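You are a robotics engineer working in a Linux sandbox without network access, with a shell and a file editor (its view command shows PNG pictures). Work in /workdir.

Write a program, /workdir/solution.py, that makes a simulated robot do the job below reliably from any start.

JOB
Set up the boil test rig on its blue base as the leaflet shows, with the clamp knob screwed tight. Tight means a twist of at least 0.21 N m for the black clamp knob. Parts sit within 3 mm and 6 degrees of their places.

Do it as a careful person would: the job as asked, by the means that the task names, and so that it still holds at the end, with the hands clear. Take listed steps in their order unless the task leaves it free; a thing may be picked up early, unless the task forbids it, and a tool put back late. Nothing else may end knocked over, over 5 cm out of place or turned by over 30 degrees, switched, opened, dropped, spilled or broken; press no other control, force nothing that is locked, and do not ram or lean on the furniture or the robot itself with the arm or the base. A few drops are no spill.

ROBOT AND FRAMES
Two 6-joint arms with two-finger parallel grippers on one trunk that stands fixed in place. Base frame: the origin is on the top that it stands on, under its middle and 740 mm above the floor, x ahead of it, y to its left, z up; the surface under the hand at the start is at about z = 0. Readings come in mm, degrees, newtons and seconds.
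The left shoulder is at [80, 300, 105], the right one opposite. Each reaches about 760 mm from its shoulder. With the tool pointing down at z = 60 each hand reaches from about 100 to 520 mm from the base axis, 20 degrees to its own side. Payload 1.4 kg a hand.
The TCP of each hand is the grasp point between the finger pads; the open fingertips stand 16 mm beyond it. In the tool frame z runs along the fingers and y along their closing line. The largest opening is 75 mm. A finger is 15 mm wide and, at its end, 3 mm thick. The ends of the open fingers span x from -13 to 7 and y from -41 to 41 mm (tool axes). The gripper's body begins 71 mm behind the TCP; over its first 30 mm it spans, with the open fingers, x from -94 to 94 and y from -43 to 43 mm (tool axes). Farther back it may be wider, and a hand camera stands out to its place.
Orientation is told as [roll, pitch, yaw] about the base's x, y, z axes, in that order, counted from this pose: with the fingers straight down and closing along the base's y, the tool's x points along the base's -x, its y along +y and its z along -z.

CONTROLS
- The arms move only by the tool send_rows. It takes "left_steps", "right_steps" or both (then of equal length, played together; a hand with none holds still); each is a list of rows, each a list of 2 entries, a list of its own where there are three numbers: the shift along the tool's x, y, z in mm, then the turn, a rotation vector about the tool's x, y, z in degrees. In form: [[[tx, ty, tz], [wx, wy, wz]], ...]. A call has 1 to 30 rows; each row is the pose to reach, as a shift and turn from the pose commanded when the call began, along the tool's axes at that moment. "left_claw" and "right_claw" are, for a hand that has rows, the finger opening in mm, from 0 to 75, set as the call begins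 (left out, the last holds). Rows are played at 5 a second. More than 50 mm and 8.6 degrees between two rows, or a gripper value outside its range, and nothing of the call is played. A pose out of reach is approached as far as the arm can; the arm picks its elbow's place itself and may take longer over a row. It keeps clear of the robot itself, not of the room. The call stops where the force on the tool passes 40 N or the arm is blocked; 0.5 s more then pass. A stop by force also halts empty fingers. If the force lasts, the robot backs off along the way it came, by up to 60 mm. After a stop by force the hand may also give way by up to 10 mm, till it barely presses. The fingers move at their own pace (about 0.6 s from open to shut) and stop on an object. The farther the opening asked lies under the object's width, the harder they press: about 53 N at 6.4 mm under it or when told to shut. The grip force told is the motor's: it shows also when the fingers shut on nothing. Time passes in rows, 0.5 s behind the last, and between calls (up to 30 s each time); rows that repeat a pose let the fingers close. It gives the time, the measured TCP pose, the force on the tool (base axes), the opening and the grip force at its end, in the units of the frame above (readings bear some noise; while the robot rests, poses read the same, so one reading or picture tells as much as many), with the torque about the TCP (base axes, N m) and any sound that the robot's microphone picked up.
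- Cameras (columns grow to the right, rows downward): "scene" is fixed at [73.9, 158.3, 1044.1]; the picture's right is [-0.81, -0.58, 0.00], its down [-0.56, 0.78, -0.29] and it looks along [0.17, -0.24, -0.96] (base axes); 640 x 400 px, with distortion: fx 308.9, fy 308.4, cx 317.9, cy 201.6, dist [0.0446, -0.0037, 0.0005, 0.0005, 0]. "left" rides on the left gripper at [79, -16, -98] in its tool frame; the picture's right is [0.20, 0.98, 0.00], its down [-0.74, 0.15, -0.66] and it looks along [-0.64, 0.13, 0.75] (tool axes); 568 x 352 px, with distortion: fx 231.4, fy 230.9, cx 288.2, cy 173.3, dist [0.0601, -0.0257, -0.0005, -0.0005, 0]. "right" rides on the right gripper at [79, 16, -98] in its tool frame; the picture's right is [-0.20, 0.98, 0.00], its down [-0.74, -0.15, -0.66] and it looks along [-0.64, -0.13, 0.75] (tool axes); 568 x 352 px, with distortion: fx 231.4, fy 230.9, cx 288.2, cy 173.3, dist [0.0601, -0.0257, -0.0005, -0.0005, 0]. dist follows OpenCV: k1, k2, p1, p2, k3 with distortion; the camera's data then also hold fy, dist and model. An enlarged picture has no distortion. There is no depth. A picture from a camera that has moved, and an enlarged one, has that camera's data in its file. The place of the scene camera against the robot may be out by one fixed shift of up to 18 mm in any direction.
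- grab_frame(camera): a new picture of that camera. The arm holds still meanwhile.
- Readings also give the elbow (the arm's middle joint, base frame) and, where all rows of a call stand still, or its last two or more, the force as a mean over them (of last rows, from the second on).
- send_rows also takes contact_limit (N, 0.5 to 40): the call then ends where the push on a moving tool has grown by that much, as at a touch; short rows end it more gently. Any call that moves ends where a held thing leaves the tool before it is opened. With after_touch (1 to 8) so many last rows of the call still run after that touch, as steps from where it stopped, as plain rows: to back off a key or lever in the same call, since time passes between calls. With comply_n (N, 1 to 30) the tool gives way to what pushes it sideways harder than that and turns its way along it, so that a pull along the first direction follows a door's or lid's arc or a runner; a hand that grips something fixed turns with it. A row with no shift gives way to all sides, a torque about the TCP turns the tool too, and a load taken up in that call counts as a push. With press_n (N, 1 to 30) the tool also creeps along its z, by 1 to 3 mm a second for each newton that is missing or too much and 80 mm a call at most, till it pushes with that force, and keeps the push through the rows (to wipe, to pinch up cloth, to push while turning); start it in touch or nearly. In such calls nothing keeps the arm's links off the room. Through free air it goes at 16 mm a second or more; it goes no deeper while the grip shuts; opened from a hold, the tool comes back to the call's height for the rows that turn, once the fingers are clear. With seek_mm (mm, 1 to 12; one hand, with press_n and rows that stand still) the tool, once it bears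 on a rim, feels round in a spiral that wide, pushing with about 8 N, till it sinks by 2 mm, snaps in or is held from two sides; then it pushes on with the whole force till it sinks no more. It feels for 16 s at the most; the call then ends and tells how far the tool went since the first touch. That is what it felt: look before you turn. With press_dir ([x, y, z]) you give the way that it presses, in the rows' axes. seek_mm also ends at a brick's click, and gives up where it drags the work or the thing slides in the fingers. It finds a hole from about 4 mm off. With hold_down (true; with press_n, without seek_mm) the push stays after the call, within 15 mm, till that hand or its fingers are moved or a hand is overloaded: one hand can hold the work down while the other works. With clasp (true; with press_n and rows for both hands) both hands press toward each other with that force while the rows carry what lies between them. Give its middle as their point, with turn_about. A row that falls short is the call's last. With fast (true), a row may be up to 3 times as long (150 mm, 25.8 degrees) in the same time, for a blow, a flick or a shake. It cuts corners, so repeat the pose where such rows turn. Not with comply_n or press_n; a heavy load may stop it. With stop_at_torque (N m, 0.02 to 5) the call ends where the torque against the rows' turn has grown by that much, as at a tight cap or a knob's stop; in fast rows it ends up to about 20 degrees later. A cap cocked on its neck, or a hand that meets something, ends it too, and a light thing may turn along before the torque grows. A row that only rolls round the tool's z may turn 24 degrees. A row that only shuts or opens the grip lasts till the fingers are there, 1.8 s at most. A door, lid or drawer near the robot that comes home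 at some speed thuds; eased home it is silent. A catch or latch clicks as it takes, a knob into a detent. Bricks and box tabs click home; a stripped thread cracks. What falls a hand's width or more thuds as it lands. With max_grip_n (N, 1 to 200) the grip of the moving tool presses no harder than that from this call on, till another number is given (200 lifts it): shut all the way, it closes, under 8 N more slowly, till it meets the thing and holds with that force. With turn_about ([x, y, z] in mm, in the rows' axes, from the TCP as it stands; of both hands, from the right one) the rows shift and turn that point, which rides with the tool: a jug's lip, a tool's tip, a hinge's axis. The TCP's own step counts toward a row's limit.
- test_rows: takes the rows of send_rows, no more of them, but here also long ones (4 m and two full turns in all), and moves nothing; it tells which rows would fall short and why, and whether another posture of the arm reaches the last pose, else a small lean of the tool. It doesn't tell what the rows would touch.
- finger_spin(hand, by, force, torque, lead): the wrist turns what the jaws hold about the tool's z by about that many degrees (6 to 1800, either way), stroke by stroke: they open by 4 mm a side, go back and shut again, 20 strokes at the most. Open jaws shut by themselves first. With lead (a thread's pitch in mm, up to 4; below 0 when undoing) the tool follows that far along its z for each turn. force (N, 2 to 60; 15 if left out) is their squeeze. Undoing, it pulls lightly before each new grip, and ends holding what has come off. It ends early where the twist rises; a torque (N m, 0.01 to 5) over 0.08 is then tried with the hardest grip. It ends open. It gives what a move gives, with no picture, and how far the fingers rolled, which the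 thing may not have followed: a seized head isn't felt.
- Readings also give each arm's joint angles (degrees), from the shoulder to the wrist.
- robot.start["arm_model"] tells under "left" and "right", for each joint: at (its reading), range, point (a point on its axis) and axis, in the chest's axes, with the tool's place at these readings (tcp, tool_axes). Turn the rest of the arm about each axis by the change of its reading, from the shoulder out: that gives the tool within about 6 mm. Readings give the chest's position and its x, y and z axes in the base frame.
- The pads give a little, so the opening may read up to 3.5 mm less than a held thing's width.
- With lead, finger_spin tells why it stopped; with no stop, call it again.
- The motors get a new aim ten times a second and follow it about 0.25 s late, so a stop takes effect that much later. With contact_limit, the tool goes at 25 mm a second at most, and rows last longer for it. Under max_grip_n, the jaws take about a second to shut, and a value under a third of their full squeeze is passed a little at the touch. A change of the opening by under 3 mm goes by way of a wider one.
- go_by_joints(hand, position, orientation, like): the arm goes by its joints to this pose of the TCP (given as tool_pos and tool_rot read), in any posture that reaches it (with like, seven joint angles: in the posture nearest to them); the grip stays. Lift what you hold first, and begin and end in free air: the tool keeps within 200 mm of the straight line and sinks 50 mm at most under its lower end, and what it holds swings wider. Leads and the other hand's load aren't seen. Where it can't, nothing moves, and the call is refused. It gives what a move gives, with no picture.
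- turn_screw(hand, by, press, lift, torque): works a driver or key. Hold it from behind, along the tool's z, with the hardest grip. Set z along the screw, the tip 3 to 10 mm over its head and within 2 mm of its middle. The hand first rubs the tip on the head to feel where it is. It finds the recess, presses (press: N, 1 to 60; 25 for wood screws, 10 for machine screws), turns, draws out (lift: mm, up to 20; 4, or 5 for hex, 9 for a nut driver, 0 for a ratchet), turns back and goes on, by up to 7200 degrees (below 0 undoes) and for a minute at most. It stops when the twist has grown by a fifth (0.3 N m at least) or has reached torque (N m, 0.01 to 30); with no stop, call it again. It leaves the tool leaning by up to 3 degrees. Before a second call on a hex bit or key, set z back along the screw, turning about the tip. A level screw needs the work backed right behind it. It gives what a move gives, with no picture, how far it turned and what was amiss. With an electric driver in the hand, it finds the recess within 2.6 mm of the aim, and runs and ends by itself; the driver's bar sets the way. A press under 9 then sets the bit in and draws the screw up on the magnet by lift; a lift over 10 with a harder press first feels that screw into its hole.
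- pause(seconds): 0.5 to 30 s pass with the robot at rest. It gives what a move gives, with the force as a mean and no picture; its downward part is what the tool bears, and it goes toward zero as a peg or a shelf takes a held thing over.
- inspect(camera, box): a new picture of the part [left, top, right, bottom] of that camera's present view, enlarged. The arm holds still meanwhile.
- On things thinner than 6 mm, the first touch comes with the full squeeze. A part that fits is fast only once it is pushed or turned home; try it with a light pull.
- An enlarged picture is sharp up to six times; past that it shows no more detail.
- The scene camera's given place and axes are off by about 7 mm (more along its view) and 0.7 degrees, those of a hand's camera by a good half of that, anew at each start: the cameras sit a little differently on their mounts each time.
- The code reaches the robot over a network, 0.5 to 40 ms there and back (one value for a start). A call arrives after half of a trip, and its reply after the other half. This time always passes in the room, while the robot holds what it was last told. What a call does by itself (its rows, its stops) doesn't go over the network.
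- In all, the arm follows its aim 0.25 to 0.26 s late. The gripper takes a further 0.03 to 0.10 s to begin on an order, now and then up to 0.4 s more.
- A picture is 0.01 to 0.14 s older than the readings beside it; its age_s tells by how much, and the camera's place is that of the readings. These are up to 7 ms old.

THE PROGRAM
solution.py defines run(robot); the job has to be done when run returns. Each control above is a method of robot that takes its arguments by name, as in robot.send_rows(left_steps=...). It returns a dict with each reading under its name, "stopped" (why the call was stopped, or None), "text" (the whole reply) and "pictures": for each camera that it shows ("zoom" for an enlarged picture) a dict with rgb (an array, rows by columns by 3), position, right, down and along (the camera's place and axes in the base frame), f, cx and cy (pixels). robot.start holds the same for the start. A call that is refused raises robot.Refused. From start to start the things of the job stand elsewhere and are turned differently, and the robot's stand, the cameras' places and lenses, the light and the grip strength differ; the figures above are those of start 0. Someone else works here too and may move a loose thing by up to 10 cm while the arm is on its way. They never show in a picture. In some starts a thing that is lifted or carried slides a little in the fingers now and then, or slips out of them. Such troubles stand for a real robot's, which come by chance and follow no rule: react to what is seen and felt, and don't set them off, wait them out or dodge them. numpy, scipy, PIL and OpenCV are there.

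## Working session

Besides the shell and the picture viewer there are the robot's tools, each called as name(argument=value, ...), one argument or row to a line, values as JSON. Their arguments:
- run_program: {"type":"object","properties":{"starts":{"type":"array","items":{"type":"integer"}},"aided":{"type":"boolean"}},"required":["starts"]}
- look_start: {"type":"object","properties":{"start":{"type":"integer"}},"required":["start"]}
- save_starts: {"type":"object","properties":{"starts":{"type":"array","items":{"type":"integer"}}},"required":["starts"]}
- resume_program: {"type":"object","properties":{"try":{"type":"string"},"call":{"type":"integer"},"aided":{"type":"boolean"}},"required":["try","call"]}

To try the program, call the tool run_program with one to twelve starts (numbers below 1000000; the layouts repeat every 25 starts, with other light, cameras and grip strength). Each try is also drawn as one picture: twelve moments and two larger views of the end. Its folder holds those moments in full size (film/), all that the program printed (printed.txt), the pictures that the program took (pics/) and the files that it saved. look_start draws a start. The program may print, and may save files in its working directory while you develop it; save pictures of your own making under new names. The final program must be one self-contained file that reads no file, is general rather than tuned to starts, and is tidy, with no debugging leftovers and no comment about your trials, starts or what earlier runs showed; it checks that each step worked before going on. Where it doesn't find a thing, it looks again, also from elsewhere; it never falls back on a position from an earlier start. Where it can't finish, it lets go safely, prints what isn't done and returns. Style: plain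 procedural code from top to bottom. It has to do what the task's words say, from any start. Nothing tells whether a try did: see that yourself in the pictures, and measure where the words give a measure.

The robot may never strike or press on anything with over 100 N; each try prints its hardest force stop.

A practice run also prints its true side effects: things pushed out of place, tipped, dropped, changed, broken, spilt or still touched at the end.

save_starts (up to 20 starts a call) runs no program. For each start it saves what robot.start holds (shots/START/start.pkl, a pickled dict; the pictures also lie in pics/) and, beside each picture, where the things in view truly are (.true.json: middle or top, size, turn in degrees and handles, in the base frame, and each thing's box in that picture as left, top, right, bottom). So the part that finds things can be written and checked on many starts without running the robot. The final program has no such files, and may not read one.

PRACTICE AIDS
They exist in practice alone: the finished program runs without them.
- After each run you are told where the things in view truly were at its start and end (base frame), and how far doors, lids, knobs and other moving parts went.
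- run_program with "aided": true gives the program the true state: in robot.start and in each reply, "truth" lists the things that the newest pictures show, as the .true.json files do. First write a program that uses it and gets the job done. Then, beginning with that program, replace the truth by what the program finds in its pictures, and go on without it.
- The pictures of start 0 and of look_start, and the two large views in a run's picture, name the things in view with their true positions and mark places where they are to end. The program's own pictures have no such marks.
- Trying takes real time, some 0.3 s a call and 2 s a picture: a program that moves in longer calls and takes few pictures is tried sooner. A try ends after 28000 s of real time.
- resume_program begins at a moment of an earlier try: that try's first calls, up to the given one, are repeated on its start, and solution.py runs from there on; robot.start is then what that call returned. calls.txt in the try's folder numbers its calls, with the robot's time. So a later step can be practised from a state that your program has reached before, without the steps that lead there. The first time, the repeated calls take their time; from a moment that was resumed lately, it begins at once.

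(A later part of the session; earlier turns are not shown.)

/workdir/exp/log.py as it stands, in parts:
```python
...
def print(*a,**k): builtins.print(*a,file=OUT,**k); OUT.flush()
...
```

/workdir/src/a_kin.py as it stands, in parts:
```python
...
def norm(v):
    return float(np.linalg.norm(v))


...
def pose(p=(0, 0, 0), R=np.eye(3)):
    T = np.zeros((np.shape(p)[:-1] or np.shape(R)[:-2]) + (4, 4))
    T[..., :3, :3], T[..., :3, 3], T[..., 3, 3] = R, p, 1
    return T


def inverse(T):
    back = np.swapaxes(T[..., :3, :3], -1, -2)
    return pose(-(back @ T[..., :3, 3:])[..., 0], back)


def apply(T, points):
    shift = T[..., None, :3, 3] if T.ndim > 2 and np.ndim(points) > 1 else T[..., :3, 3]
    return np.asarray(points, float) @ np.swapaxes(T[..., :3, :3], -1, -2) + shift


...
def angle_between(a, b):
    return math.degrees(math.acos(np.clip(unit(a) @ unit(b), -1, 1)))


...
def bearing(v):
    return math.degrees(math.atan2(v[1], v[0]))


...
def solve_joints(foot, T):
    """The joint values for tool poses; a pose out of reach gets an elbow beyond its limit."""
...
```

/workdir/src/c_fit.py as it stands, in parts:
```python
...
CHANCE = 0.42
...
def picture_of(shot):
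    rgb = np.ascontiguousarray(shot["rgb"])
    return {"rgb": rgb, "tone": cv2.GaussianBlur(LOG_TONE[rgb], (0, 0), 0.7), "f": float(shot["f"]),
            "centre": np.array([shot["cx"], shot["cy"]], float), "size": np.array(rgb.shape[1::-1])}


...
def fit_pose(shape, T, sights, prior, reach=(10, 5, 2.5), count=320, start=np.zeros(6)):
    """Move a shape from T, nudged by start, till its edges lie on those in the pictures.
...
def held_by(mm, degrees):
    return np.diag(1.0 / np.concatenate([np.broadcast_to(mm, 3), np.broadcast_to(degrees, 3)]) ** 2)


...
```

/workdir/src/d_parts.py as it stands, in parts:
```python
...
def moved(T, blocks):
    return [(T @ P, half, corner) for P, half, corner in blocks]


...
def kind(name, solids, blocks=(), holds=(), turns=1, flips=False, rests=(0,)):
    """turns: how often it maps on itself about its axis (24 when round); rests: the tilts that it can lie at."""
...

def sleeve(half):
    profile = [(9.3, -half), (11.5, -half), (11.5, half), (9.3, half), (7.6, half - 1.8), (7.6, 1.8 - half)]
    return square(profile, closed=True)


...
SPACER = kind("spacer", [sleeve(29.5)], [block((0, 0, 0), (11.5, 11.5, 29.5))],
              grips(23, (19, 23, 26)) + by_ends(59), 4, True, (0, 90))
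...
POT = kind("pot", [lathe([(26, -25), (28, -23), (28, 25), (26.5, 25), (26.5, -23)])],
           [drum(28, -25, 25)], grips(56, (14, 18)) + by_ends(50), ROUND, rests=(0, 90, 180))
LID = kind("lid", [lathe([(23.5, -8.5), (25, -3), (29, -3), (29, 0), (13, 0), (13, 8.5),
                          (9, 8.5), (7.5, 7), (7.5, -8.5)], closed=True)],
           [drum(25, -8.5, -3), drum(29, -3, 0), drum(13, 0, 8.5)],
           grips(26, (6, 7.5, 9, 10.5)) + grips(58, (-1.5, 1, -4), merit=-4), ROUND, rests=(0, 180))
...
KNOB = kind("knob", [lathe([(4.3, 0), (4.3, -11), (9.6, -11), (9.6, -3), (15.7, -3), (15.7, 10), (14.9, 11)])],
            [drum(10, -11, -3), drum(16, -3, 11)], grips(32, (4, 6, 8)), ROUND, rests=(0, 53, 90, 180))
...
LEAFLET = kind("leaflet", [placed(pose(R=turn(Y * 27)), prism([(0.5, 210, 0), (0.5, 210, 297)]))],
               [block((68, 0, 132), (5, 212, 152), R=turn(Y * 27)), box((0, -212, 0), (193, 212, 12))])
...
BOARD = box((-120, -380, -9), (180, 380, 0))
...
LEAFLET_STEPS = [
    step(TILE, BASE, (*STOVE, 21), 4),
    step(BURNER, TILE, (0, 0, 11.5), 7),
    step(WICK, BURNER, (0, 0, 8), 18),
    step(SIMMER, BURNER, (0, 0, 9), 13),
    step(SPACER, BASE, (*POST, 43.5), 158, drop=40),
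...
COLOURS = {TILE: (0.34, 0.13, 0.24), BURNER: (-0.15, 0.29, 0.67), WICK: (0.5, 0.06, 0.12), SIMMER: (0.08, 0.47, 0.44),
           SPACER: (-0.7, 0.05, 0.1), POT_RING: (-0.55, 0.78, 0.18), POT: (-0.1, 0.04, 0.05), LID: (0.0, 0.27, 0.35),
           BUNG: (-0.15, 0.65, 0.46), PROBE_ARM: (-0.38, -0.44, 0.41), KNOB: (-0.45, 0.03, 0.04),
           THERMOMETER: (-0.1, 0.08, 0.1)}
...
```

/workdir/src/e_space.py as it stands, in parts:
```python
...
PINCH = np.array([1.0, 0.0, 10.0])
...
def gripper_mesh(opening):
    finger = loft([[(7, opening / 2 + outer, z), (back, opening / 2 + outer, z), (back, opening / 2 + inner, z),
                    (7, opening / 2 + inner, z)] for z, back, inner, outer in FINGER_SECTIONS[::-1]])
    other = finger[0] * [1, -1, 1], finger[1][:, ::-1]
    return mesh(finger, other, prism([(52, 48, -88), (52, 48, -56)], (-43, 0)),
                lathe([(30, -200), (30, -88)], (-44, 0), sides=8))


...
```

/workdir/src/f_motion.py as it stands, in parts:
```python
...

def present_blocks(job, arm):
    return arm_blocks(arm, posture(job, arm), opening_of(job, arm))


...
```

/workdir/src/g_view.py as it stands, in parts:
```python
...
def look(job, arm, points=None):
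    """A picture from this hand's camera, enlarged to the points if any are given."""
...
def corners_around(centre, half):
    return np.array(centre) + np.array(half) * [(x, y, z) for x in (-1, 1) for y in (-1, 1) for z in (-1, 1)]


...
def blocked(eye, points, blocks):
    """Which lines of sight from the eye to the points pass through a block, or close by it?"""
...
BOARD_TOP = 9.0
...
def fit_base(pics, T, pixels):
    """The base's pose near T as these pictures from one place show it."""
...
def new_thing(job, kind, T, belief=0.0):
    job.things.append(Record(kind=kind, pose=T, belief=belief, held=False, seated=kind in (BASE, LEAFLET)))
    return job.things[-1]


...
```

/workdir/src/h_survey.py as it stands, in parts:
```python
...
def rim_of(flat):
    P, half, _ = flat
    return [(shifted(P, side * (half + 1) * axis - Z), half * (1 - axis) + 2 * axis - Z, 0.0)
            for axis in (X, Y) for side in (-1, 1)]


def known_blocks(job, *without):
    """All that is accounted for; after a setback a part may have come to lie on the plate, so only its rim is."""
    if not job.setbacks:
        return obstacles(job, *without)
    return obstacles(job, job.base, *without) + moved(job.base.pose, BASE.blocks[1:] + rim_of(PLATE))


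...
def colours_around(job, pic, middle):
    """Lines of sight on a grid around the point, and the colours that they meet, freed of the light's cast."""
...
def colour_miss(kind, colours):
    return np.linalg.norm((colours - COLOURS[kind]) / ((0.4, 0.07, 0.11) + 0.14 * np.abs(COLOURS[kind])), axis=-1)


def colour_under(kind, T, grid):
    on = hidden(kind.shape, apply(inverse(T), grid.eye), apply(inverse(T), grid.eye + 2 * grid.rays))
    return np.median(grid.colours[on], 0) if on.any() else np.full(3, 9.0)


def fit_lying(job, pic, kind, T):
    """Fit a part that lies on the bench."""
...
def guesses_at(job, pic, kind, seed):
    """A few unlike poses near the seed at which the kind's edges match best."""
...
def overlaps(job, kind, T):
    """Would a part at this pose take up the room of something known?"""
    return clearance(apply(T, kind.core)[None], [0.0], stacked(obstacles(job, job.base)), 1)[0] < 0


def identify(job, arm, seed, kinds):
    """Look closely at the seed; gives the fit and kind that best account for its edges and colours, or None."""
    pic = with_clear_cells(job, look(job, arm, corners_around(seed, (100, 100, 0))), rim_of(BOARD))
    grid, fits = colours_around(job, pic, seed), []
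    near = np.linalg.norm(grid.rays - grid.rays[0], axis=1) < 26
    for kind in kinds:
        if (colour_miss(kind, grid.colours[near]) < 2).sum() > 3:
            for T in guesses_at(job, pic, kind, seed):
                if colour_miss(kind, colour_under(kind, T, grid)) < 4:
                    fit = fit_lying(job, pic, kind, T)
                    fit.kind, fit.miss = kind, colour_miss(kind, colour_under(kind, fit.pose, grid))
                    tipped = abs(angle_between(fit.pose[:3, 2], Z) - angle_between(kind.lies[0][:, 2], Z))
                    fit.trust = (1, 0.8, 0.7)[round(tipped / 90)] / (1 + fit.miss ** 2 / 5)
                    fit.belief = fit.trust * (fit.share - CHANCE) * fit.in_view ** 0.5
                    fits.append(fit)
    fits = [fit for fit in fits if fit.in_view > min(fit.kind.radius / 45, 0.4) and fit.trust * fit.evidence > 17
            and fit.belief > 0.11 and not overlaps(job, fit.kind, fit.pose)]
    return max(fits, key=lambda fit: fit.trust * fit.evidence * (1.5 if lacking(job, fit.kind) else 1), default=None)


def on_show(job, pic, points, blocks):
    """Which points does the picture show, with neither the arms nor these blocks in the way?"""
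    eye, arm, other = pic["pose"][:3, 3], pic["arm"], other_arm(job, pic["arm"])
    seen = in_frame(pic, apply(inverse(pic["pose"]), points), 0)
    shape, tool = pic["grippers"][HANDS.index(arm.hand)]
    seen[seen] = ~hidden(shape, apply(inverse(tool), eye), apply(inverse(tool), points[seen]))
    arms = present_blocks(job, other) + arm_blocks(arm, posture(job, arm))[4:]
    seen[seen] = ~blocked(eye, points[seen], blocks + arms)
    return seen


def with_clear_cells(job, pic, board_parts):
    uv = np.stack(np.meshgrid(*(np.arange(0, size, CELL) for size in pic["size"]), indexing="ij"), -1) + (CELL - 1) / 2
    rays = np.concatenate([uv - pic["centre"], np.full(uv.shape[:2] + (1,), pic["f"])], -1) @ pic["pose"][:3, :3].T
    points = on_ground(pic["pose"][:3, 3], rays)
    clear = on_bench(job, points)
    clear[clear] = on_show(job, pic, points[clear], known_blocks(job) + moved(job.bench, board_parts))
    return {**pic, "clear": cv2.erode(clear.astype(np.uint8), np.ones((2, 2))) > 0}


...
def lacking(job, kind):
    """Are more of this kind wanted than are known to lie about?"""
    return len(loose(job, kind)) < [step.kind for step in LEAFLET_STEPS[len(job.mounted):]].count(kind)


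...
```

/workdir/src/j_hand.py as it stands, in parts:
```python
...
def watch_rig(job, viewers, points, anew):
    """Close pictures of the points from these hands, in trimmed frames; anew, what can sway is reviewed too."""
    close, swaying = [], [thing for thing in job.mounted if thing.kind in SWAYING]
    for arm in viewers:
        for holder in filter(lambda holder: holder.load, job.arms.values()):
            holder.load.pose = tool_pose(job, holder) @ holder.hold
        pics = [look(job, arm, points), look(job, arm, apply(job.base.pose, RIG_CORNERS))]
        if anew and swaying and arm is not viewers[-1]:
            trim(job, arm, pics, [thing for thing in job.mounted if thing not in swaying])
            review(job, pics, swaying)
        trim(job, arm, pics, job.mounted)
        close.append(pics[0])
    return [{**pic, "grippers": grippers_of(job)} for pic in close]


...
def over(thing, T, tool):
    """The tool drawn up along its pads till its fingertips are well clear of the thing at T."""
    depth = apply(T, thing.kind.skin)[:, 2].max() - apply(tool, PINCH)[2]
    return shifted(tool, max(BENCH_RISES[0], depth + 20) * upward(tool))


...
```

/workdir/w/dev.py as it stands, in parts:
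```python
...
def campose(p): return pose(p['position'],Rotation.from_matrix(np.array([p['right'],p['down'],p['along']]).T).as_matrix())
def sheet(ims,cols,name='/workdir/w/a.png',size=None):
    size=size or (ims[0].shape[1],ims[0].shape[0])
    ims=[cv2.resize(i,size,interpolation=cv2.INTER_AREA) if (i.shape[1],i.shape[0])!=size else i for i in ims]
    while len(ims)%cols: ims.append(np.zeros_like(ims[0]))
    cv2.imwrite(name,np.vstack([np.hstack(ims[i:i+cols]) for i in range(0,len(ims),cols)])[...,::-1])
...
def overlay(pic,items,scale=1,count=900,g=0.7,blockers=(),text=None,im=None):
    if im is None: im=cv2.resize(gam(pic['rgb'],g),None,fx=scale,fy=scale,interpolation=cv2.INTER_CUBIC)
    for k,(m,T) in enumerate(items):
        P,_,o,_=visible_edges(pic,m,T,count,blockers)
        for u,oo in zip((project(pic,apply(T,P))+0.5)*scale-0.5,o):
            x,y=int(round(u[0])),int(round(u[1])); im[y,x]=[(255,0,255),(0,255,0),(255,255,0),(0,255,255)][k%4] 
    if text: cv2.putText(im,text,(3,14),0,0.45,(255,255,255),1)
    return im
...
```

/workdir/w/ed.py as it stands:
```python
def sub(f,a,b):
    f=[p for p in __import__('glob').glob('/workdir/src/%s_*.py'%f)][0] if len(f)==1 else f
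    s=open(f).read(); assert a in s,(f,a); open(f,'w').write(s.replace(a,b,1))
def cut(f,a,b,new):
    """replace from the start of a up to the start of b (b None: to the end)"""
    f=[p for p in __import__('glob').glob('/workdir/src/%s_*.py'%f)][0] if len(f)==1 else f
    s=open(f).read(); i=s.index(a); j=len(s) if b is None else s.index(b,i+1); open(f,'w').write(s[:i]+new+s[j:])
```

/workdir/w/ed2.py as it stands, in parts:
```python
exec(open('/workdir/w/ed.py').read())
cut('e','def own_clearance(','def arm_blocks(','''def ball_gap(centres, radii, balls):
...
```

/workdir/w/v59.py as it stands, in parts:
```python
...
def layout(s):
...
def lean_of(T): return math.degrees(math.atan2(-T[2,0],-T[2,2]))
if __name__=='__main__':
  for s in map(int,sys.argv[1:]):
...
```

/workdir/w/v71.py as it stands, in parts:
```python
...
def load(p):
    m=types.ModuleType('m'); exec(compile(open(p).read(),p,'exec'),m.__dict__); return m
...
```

View /workdir/w/b.png

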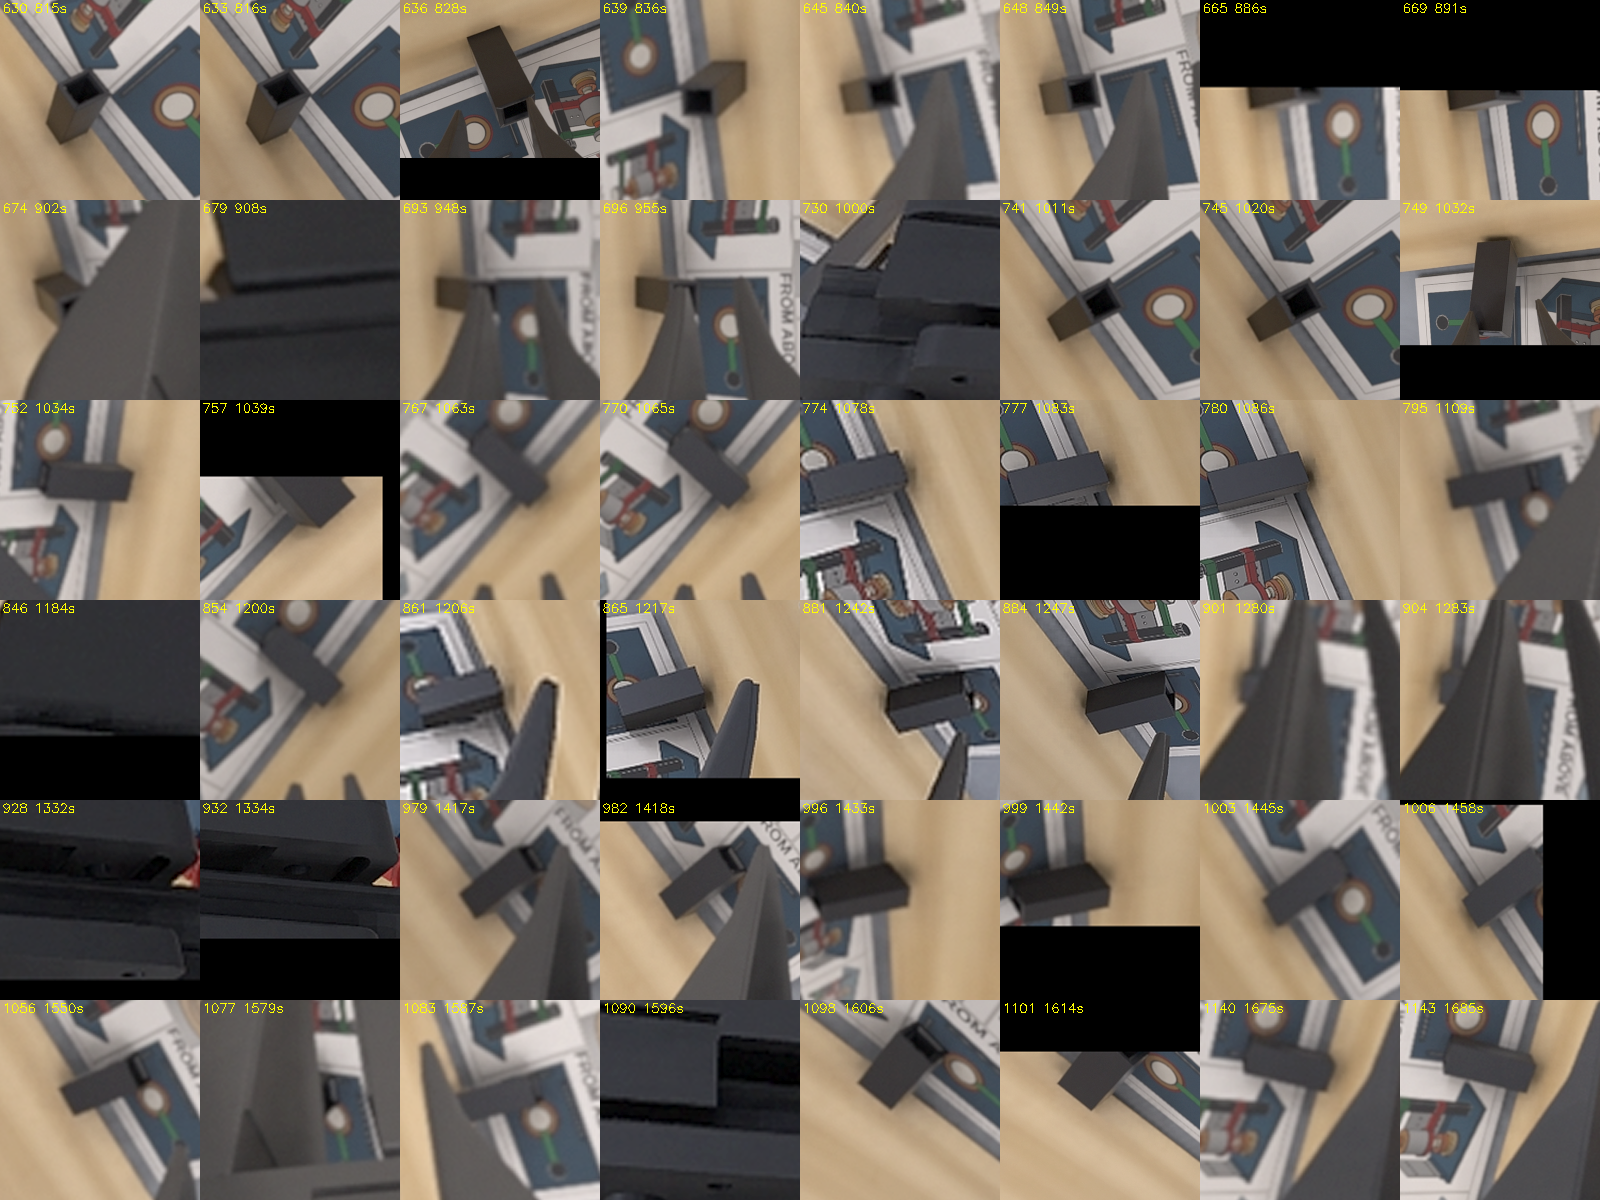

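View /workdir/w/a.png

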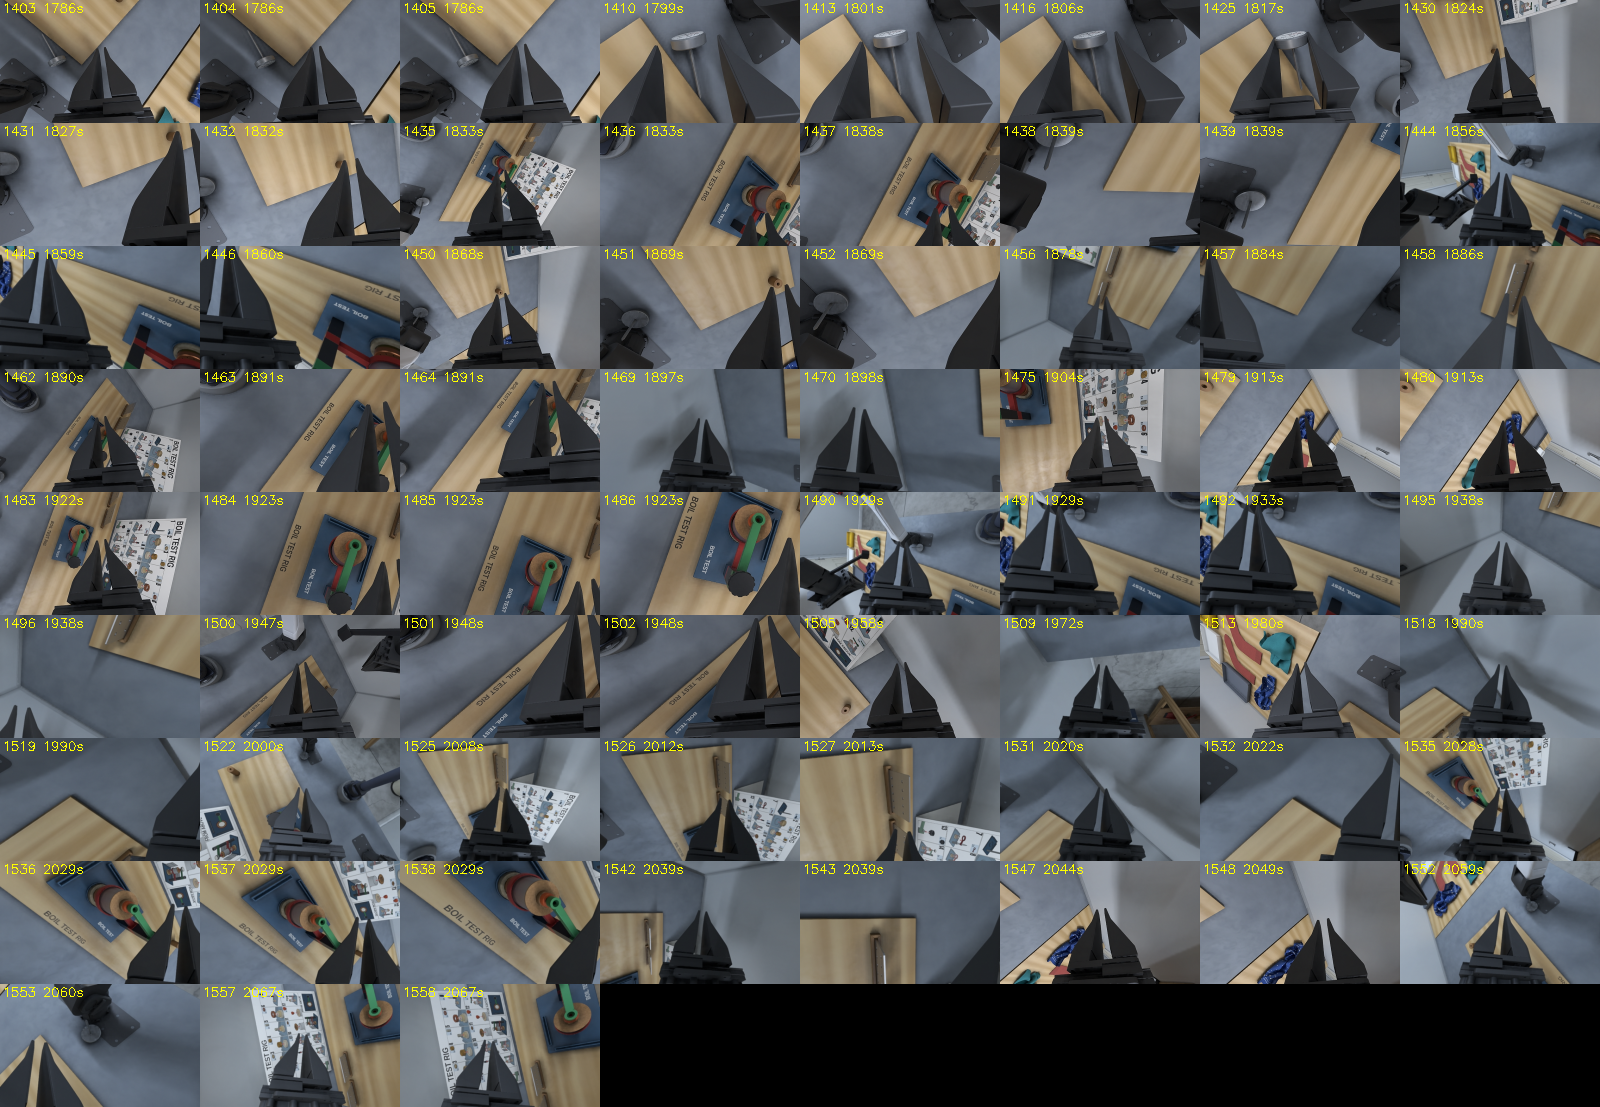

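```bash
cd /workdir && cat src/c_fit.py; cat runs/042_start181/pics/636_zoom.json; ls runs/042_start181/pics | awk -F_ '$1>=736 && $1<=752' | grep png | sort -n | tr '\n' ' '; awk '$1>=736 && $1<=762' runs/042_start181/calls.txt | awk '{printf "%s:%s:%s ",$1,$2,substr($4,1,4)}'
```

```text
# ---------------------------------------------------------------- pictures and edge fitting
# A picture keeps its lens data and its tones on a log scale, so that edges count alike in light and shade.
# It may also tell which of its cells are clear of all that is known already; then only those count.

CELL = 4
CHANCE = 0.42
POINTS_PER_CLUE = 6.0
LOG_TONE = np.log(np.arange(256) + 20.0).astype(np.float32)


def picture_of(shot):
    rgb = np.ascontiguousarray(shot["rgb"])
    return {"rgb": rgb, "tone": cv2.GaussianBlur(LOG_TONE[rgb], (0, 0), 0.7), "f": float(shot["f"]),
            "centre": np.array([shot["cx"], shot["cy"]], float), "size": np.array(rgb.shape[1::-1])}


def project(pic, points):
    return pic["f"] * points[..., :2] / np.maximum(points[..., 2:], 1.0) + pic["centre"]


def in_frame(pic, points, border=3):
    uv = project(pic, points)
    inside = (points[..., 2] > 15) & (uv >= border).all(-1) & (uv < pic["size"] - 1 - border).all(-1)
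    if "clear" in pic:
        inside[inside] = pic["clear"][tuple(uv[inside].astype(int).T // CELL)]
    return inside


def sample(image, uv):
    return cv2.remap(image, uv.astype(np.float32), None, cv2.INTER_LINEAR, borderMode=cv2.BORDER_REPLICATE)


def visible_edges(pic, shape, T, count, blockers=()):
    """The shape's edge points that the picture shows; T and the blockers' poses are in the camera's frame."""
    points, ways, worth, share = edge_points(shape, inverse(T)[:3, 3], count,
                                             lambda points: in_frame(pic, apply(T, points)))
    keep = np.ones(len(points), bool)
    for other, To in blockers:
        back = inverse(To)
        keep[keep] = ~hidden(other, back[:3, 3], apply(back @ T, points[keep]))
    return points[keep], ways[keep], worth[keep], share * keep.sum() / max(len(keep), 1)


def edge_normals(pic, T, points, ways):
    seen = apply(T, points)
    uv = project(pic, seen)
    along = unit(project(pic, seen + 0.1 * ways @ T[:3, :3].T) - uv)
    return uv, np.stack([-along[:, 1], along[:, 0]], 1), along


def edge_strength(pic, uv, across, along, offsets):
    """How sharply the tone changes across each edge at each offset, less what changes along it."""
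    spots = uv[:, None] + offsets[None, :, None] * across[:, None]

    def tone(a, b):
        return sample(pic["tone"], spots + (a * across + b * along)[:, None])

    corners = tone(1, 1.5), tone(1, -1.5), tone(-1, 1.5), tone(-1, -1.5)
    step = np.linalg.norm(corners[0] + corners[1] - corners[2] - corners[3] + tone(1, 0) - tone(-1, 0), axis=2) / 3
    drift = np.linalg.norm(corners[0] - corners[1] + corners[2] - corners[3], axis=2) / 3
    return np.maximum(step - drift, 0)


def edge_candidates(pic, uv, across, along, reach):
    """For each point, the offsets of the edges found across it and how much each counts (0 to 1)."""
    offsets = np.arange(-reach - 1, reach + 2.0)
    g = edge_strength(pic, uv, across, along, offsets)
    before, here, after = g[:, :-2], g[:, 1:-1], g[:, 2:]
    peak = (here > before) & (here >= after)
    exact = offsets[1:-1] + np.clip(0.5 * (after - before) / np.maximum(2 * here - before - after, 1e-6), -0.5, 0.5)
    weight = np.where(peak, here ** 2 / (here ** 2 + 0.06 ** 2), 0)
    weight = weight * (0.5 + 0.5 * here / (here.max(1, keepdims=True) + 1e-6))
    best = np.argsort(-weight, 1)[:, :5]
    return np.take_along_axis(exact, best, 1), np.take_along_axis(weight, best, 1)


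def match(found, weight, offset, spread):
    """Each point's distance to the edge that best explains it, and the trust in that."""
    likely = weight * np.exp(-0.5 * ((found - offset[:, None]) / spread) ** 2)
    total = likely.sum(1)
    return (likely * found).sum(1) / np.maximum(total, 1e-9) - offset, total / (total + 0.15)


def motion_rows(pic, T, points, across, middle):
    """Pixels that each point moves across its edge per mm and degree of the shape's own motion."""
    seen = apply(T, points)
    flat = seen[:, :2] / seen[:, 2:]
    pull = np.column_stack([across, -(across * flat).sum(1)]) * (pic["f"] / seen[:, 2:]) @ T[:3, :3]
    return np.hstack([pull, np.radians(np.cross(points - middle, pull))])


def nudge(step, middle):
    R = turn(step[3:])
    return pose(middle + step[:3] - R @ middle, R)


def nudge_of(T, middle):
    return np.concatenate([apply(T, middle) - middle, rotvec_of(T[:3, :3])])


def fit_pose(shape, T, sights, prior, reach=(10, 5, 2.5), count=320, start=np.zeros(6)):
    """Move a shape from T, nudged by start, till its edges lie on those in the pictures.

    sights holds (picture, camera pose, blockers); prior is the information (6 x 6) that holds the shape to T, on
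    its own axes. Gives the pose, the share of its edges that is in view, the share of these that was found, the
    evidence (the length found beyond chance) and the information that the pictures add.
    """
    middle = shape["middle"]
    fit = Record(pose=T @ nudge(start, middle), in_view=0.0, share=0.0, evidence=0.0, told=np.zeros((6, 6)))
    for pixels in reach:
        data, fit.in_view = [], 0.0
        for pic, C, blockers in sights:
            back = inverse(C)
            points, ways, worth, in_view = visible_edges(pic, shape, back @ fit.pose, count,
                                                         [(m, back @ To) for m, To in blockers])
            fit.in_view = max(fit.in_view, in_view)
            if len(points) > 5:
                uv, across, along = edge_normals(pic, back @ fit.pose, points, ways)
                data.append((motion_rows(pic, back @ fit.pose, points, across, middle), worth,
                             *edge_candidates(pic, uv, across, along, math.ceil(max(1.5 * pixels, 4)))))
        if not data:
            break
        J, worth, found, weight = (np.concatenate(column) for column in zip(*data))
        gone, step = nudge_of(inverse(T) @ fit.pose, middle), np.zeros(6)
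        for spread in pixels * np.array([0.8, 0.8, 0.65, 0.5, 0.4, 0.4]):
            miss, trust = match(found, weight, J @ step, spread)
            w = trust * worth / (worth.max() * POINTS_PER_CLUE * max(spread, 1.0) ** 2)
            fit.told = J.T @ (J * w[:, None])
            step += np.linalg.solve(fit.told + prior, J.T @ (w * miss) - prior @ (gone + step))
        met = (weight * np.exp(-0.5 * ((found - (J @ step)[:, None]) / max(0.55 * reach[-1], 1.3)) ** 2)).max(1)
        fit.pose = fit.pose @ nudge(step, middle)
        fit.share, fit.evidence = met @ worth / worth.sum(), (met - CHANCE) @ worth
    return fit


def held_by(mm, degrees):
    return np.diag(1.0 / np.concatenate([np.broadcast_to(mm, 3), np.broadcast_to(degrees, 3)]) ** 2)


def edge_maps(pic, shrink):
    """For eight directions, how much of an edge runs that way at each pixel of the shrunk picture."""
    tone = cv2.resize(pic["tone"], None, fx=1 / shrink, fy=1 / shrink, interpolation=cv2.INTER_AREA)
    gx, gy = (cv2.Sobel(tone, cv2.CV_32F, dx, 1 - dx, scale=0.25) for dx in (1, 0))
    xx, xy, yy = (gx * gx).sum(2), (gx * gy).sum(2), (gy * gy).sum(2)
    power = np.hypot(xx - yy, 2 * xy) * (pic["shown"][::shrink, ::shrink][:len(xx), :len(xx)] if "shown" in pic else 1)
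    way, strength = np.arctan2(2 * xy, xx - yy), power / (power + 0.08 ** 2)
    maps = [strength * np.maximum(np.cos(way - k * math.pi / 4), 0) ** 2 for k in range(8)]
    return np.array([cv2.GaussianBlur(here, (0, 0), 0.8) - 0.6 * cv2.blur(here, (13, 13)) for here in maps], np.float32)


def outline_of(kind, eye):
    """The kind's edge points as seen from about that direction."""
    cell = tuple(np.round(5 * unit(eye - kind.middle)))
    if cell not in kind.outlines:
        kind.outlines[cell] = edge_points(kind.shape, kind.middle + 350 * unit(cell), 130)[:3]
    return kind.outlines[cell]


def best_shifts(pic, kind, poses, pixels, shrink):
    """Slide the edges over the picture for each pose in the camera's frame; its best score and shift in pixels."""
    r = int(pixels / shrink)
    maps = np.pad(edge_maps(pic, shrink), [(0, 0)] + [(2 * r + 1, 2 * r + 1)] * 2)
    windows = np.lib.stride_tricks.sliding_window_view(maps, (2 * r + 1, 2 * r + 1), (1, 2))
    found = []
    for T in poses:
        points, ways, worth = outline_of(kind, -T[:3, 3] @ T[:3, :3])
        uv, across, _ = edge_normals(pic, T, points, ways)
        x, y = np.clip(np.round((uv + 0.5) / shrink + r + 0.5), 0, np.array(windows.shape[2:0:-1]) - 1).astype(int).T
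        directions = np.round(np.arctan2(across[:, 1], across[:, 0]) * 8 / math.pi).astype(int) % 8
        score = np.einsum("n,nyx->xy", worth.astype(np.float32), windows[directions, y, x]) - 0.15 * worth.sum()
        found.append((score.max(), shrink * (np.array(np.unravel_index(score.argmax(), score.shape), float) - r)))
    return found
{"position": [358.1, -242.5, 143.0], "right": [0.2129, 0.9184, 0.3334], "down": [0.4242, -0.3943, 0.8153], "along": [0.8802, -0.0322, -0.4735], "f": 465.4, "cx": 294.6, "cy": 325.2, "age_s": 0.047}737_zoom.png 741_zoom.png 742_zoom.png 743_zoom.png 744_zoom.png 745_zoom.png 749_zoom.png 752_zoom.png 736:1005.2:insp 737:1005.4:insp 738:1009.7:send 739:1010.7:paus 740:1010.7:insp 741:1010.8:insp 742:1011.4:insp 743:1015.7:send 744:1018.9:send 745:1019.9:paus 746:1019.9:insp 747:1020.1:insp 748:1024.2:send 749:1031.6:send 750:1032.9:send 751:1033.9:paus 752:1033.9:insp 753:1036.8:send 754:1037.5:go_b 755:1038.6:paus 756:1038.6:insp 757:1038.8:insp 758:1046.3:send 759:1047.4:send 760:1051.8:send 761:1052.8:paus 762:1052.8:insp 
```

```bash
cd /workdir && python - <<'E'
import cv2,numpy as np
ims=[cv2.imread(f'runs/042_start181/pics/{n}_zoom.png') for n in (631,636,742,745,746,749) if __import__('os').path.exists(f'runs/042_start181/pics/{n}_zoom.png')]
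print([i.shape for i in ims])
ims=[(255*(cv2.resize(i,(568,352))/255.)**.7).astype(np.uint8) for i in ims]
while len(ims)%3: ims.append(0*ims[0])
cv2.imwrite('w/a.png',np.vstack([np.hstack(ims[i:i+3]) for i in range(0,len(ims),3)]))
E
```

```text
[(351, 568, 3), (351, 568, 3), (351, 568, 3), (351, 568, 3), (351, 568, 3)]
```

View /workdir/w/a.png

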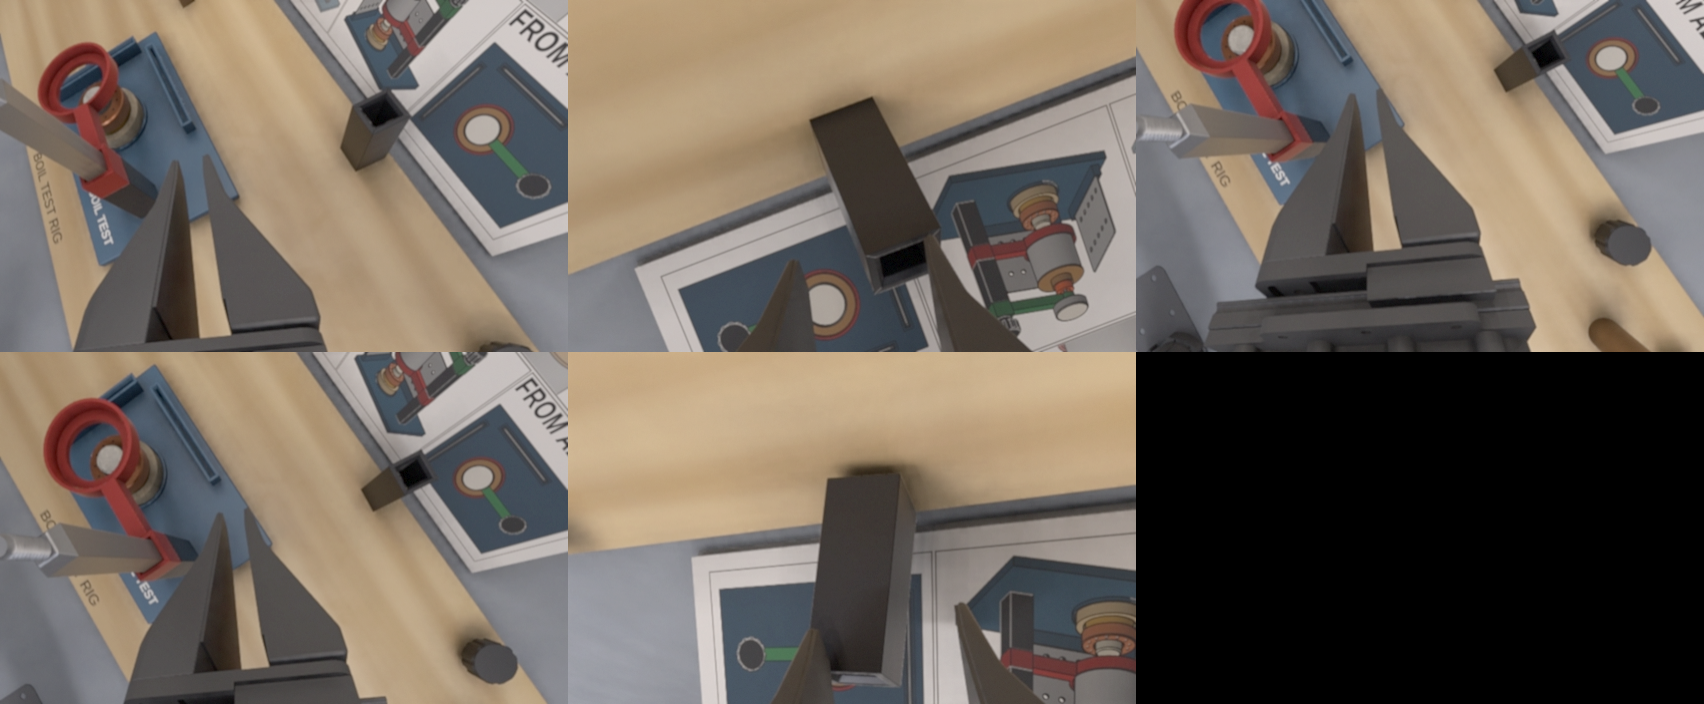

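```bash
cd /workdir/w && cat > v74.py <<'E'
exec(open('v59.py').read().split("if __name__")[0])
import json
def setup(run,s,n):
    job=layout(s); d=f'/workdir/runs/{run}/pics/{n}_zoom'; j=json.load(open(d+'.json')); j['rgb']=cv2.imread(d+'.png')[...,::-1]
    pic=picture_of(j); C=campose(j); pic.update(pose=C,grippers=[])
    return job,pic
def use(job,pic,arm):
    g=globals(); tool=pic['pose']@inverse(arm.given_mount); pic['arm']=arm; pic['grippers']=[(gripper_mesh(10),tool if a is arm else pose((0,0,2000))) for a in job.arms.values()]
    g['look']=lambda *a,**k: pic; g['present_blocks']=lambda *a: []; g['posture']=lambda job,a: solve_joints(a.foot,tool)
if __name__=='__main__':
  ims=[]
  for n in map(int,sys.argv[1:]):
    job,pic=setup('042_start181',6,n); arm=job.arms['right']; use(job,pic,arm)
    job.things=[t for t in job.things if t.seated]; job.setbacks=1
    for st in LEAFLET_STEPS[:6]: t=new_thing(job,st.kind,job.base.pose@st.place); t.seated=True; job.mounted.append(t)
    f=fit_base([pic],job.base.pose,pic['f']*.15); pic['pose']=job.base.pose@inverse(f.pose)@pic['pose']; use(job,pic,arm)
    t0=time.time(); fit=identify(job,arm,np.array([478,-230,14.]),[SPACER,POT,KNOB,LID]); print(n,'base %.2f'%f.share,job.leaflet.pose[:3,3],'%.1fs'%(time.time()-t0),end=' ')
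    if fit: print(fit.kind.name,fit.pose[:3,3],'tilt %.0f yaw %.0f share %.2f view %.2f ev %.0f'%(angle_between(fit.pose[:3,2],Z),bearing(fit.pose[:3,0]),fit.share,fit.in_view,fit.evidence))
    else: print(None)
    im=overlay(pic,[(fit.kind.shape,inverse(pic['pose'])@fit.pose)] if fit else [],1); cl=with_clear_cells(job,pic,rim_of(BOARD))['clear'].T.repeat(4,0).repeat(4,1)[:im.shape[0],:im.shape[1]]
    im[~cl]=im[~cl]*[.7,.7,1]; ims.append(im)
  sheet(ims,3)
E
python v74.py 631 633 640 742 745
```

```text
631 base 0.57 [ 519. -150.    0.] 0.9s None
633 base 0.57 [ 519. -150.    0.] 0.6s None
640 base 0.82 [ 519. -150.    0.] 0.5s None
742 base 0.40 [ 519. -150.    0.] 0.6s None
745 base 0.56 [ 519. -150.    0.] 0.7s None
```

View /workdir/w/a.png

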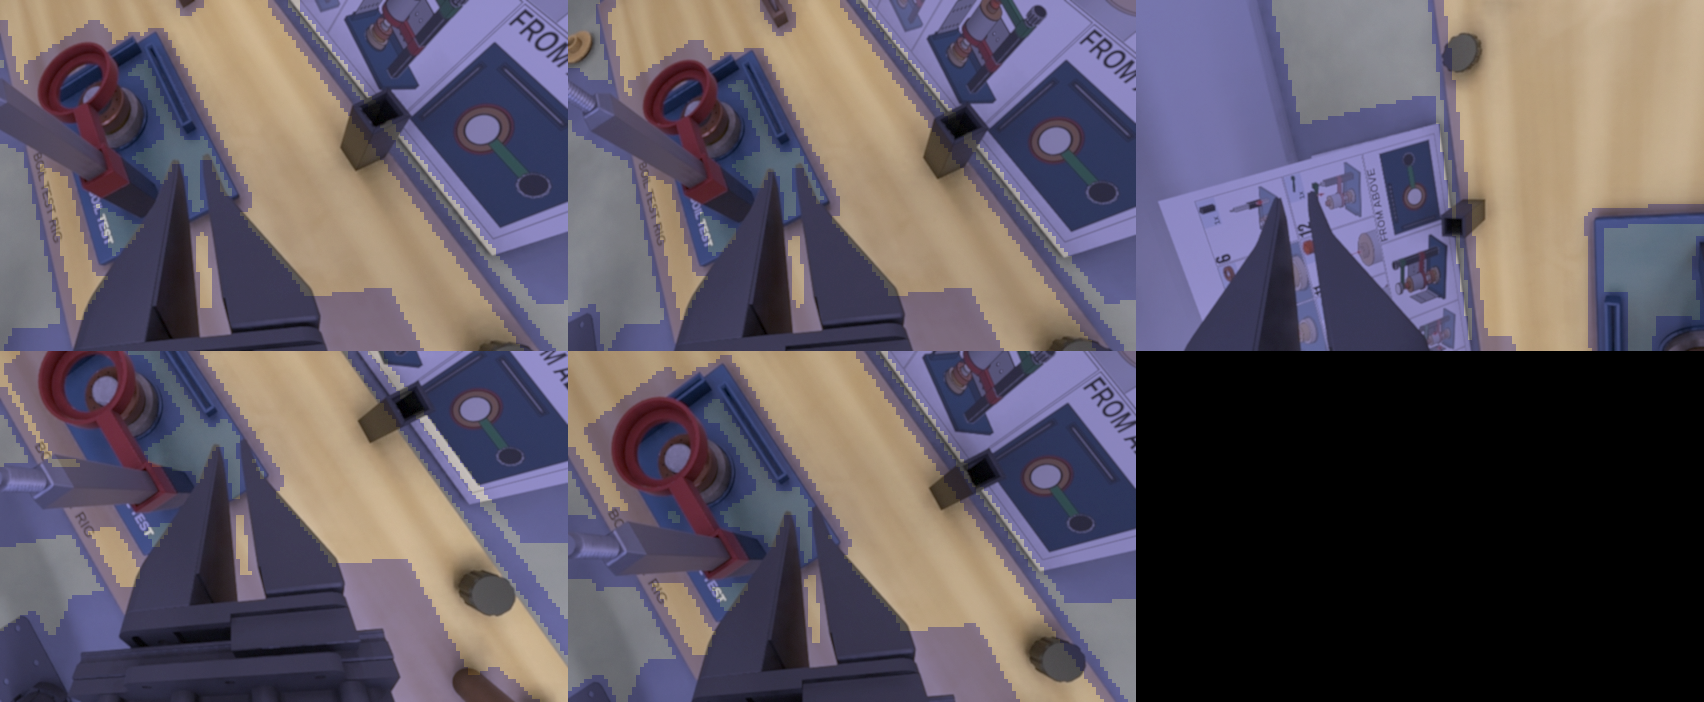

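```bash
cd /workdir && python - <<'E'
exec(open('/workdir/w/ed.py').read())
cut('h','def identify(','def on_show(','''def fits_at(job, pic, grid, seed, kinds):
    """All fits near the seed that account well for the picture's edges and the grid's colours."""
    near, fits = np.linalg.norm(grid.rays - grid.rays[0], axis=1) < 26, []
    for kind in kinds:
        if (colour_miss(kind, grid.colours[near]) < 2).sum() > 3:
            for T in guesses_at(job, pic, kind, seed):
                if colour_miss(kind, colour_under(kind, T, grid)) < 4:
                    fit = fit_lying(job, pic, kind, T)
                    fit.kind, fit.miss = kind, colour_miss(kind, colour_under(kind, fit.pose, grid))
                    tipped = abs(angle_between(fit.pose[:3, 2], Z) - angle_between(kind.lies[0][:, 2], Z))
                    fit.trust = (1, 0.8, 0.7)[round(tipped / 90)] / (1 + fit.miss ** 2 / 5)
                    fit.belief = fit.trust * (fit.share - CHANCE) * fit.in_view ** 0.5
                    fits.append(fit)
    return [fit for fit in fits if fit.in_view > min(fit.kind.radius / 45, 0.4) and fit.trust * fit.evidence > 17
            and fit.belief > 0.11 and not overlaps(job, fit.kind, fit.pose)]


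def identify(job, arm, seed, kinds):
    """Look closely at the seed; gives the fit and kind that best account for its edges and colours, or None.

    A tall part may show its top against the leaflet. That counts too, if the rest of the part bears it out.
    """
    whole = look(job, arm, corners_around(seed, (100, 100, 0)))
    pic, eye = with_clear_cells(job, whole, rim_of(BOARD)), whole["pose"][:3, 3]
    grid = colours_around(job, pic, seed)
    fits = fits_at(job, pic, grid, seed, kinds)
    if job.leaflet and blocked(eye, np.array([2 * (seed + 55 * Z) - eye]), moved(job.leaflet.pose, LEAFLET.blocks))[0]:
        tall = [kind for kind in kinds if usual_height(kind) > 25]
        for fit in fits_at(job, with_clear_cells(job, whole, [], job.leaflet), grid, seed, tall):
            below = fit_pose(fit.kind.shape, fit.pose, [(pic, pic["pose"], [])], held_by(0.1, 0.1), (2,))
            fits += [fit] if below.share > 0.55 and below.in_view > 0.15 else []
    return max(fits, key=lambda fit: fit.trust * fit.evidence * (1.5 if lacking(job, fit.kind) else 1), default=None)


''')
sub('h','def with_clear_cells(job, pic, board_parts):','def with_clear_cells(job, pic, board_parts, *without):')
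sub('h','known_blocks(job) + moved(job.bench, board_parts))','known_blocks(job, *without) + moved(job.bench, board_parts))')
sub('d','def sleeve(half):','''def usual_height(kind):
    return np.ptp(kind.skin @ kind.lies[0][2])


def sleeve(half):''')
sub('j','''    """The tool drawn up along its pads till its fingertips are well clear of the thing at T."""
    depth = apply(T, thing.kind.skin)[:, 2].max() - apply(tool, PINCH)[2]
''','''    """The tool drawn up along its pads till its fingertips are well clear of the thing at T, even if that stands up."""
    depth = max(apply(T, thing.kind.skin)[:, 2].max(), BOARD_TOP + usual_height(thing.kind)) - apply(tool, PINCH)[2]
''')
E
cd w; python v74.py 631 633 640 742 745; python - <<'E'
exec(open('dev.py').read())
print({k.name:round(usual_height(k)) for k in COLOURS})
E
sed -n 30,80p dev.py | grep -n "def " ; ls -d ../runs/039* ../runs/038* | tr '\n' ' '
```

```text
631 base 0.57 [ 519. -150.    0.] 1.3s spacer [ 478.87 -229.76   37.38] tilt 0 yaw 89 share 0.73 view 1.00 ev 92
633 base 0.57 [ 519. -150.    0.] 1.0s spacer [ 478.79 -229.92   37.59] tilt 0 yaw 89 share 0.72 view 1.00 ev 91
640 base 0.82 [ 519. -150.    0.] 0.6s None
742 base 0.40 [ 519. -150.    0.] 1.0s pot [ 505.24 -189.61   32.28] tilt 77 yaw -175 share 0.77 view 0.53 ev 45
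745 base 0.56 [ 519. -150.    0.] 1.0s spacer [ 481.83 -233.19   37.51] tilt 0 yaw 83 share 0.69 view 1.00 ev 70
{'heat tile': 14, 'burner': 22, 'wick': 29, 'simmer ring': 12, 'spacer': 59, 'pot ring': 20, 'pot': 50, 'lid': 17, 'bung': 17, 'probe arm': 20, 'knob': 22, 'thermometer': 42}
1:def fit_shape(build,par,free,views,reach=(6,4,3,2,1.5,1.5),count=900,sig=1.5,pp=None):
34:def swing(pic,T,mid,duv):
37:def rough(pic,m,T,px=70,sights=None,prior=None,most=3,shrink=3,reach=(16,10,5,2.5)):
43:def joints_of(hand, reading):
46:def unpack(e):
../runs/038_start110 ../runs/039_start126 ../runs/039_start129 ../runs/039_start130 ../runs/039_start131 ../runs/039_start132 ../runs/039_start133 ../runs/039_start137 ../runs/039_start138 ../runs/039_start140 ../runs/039_start143 ../runs/039_start144 ../runs/039_start147 
```

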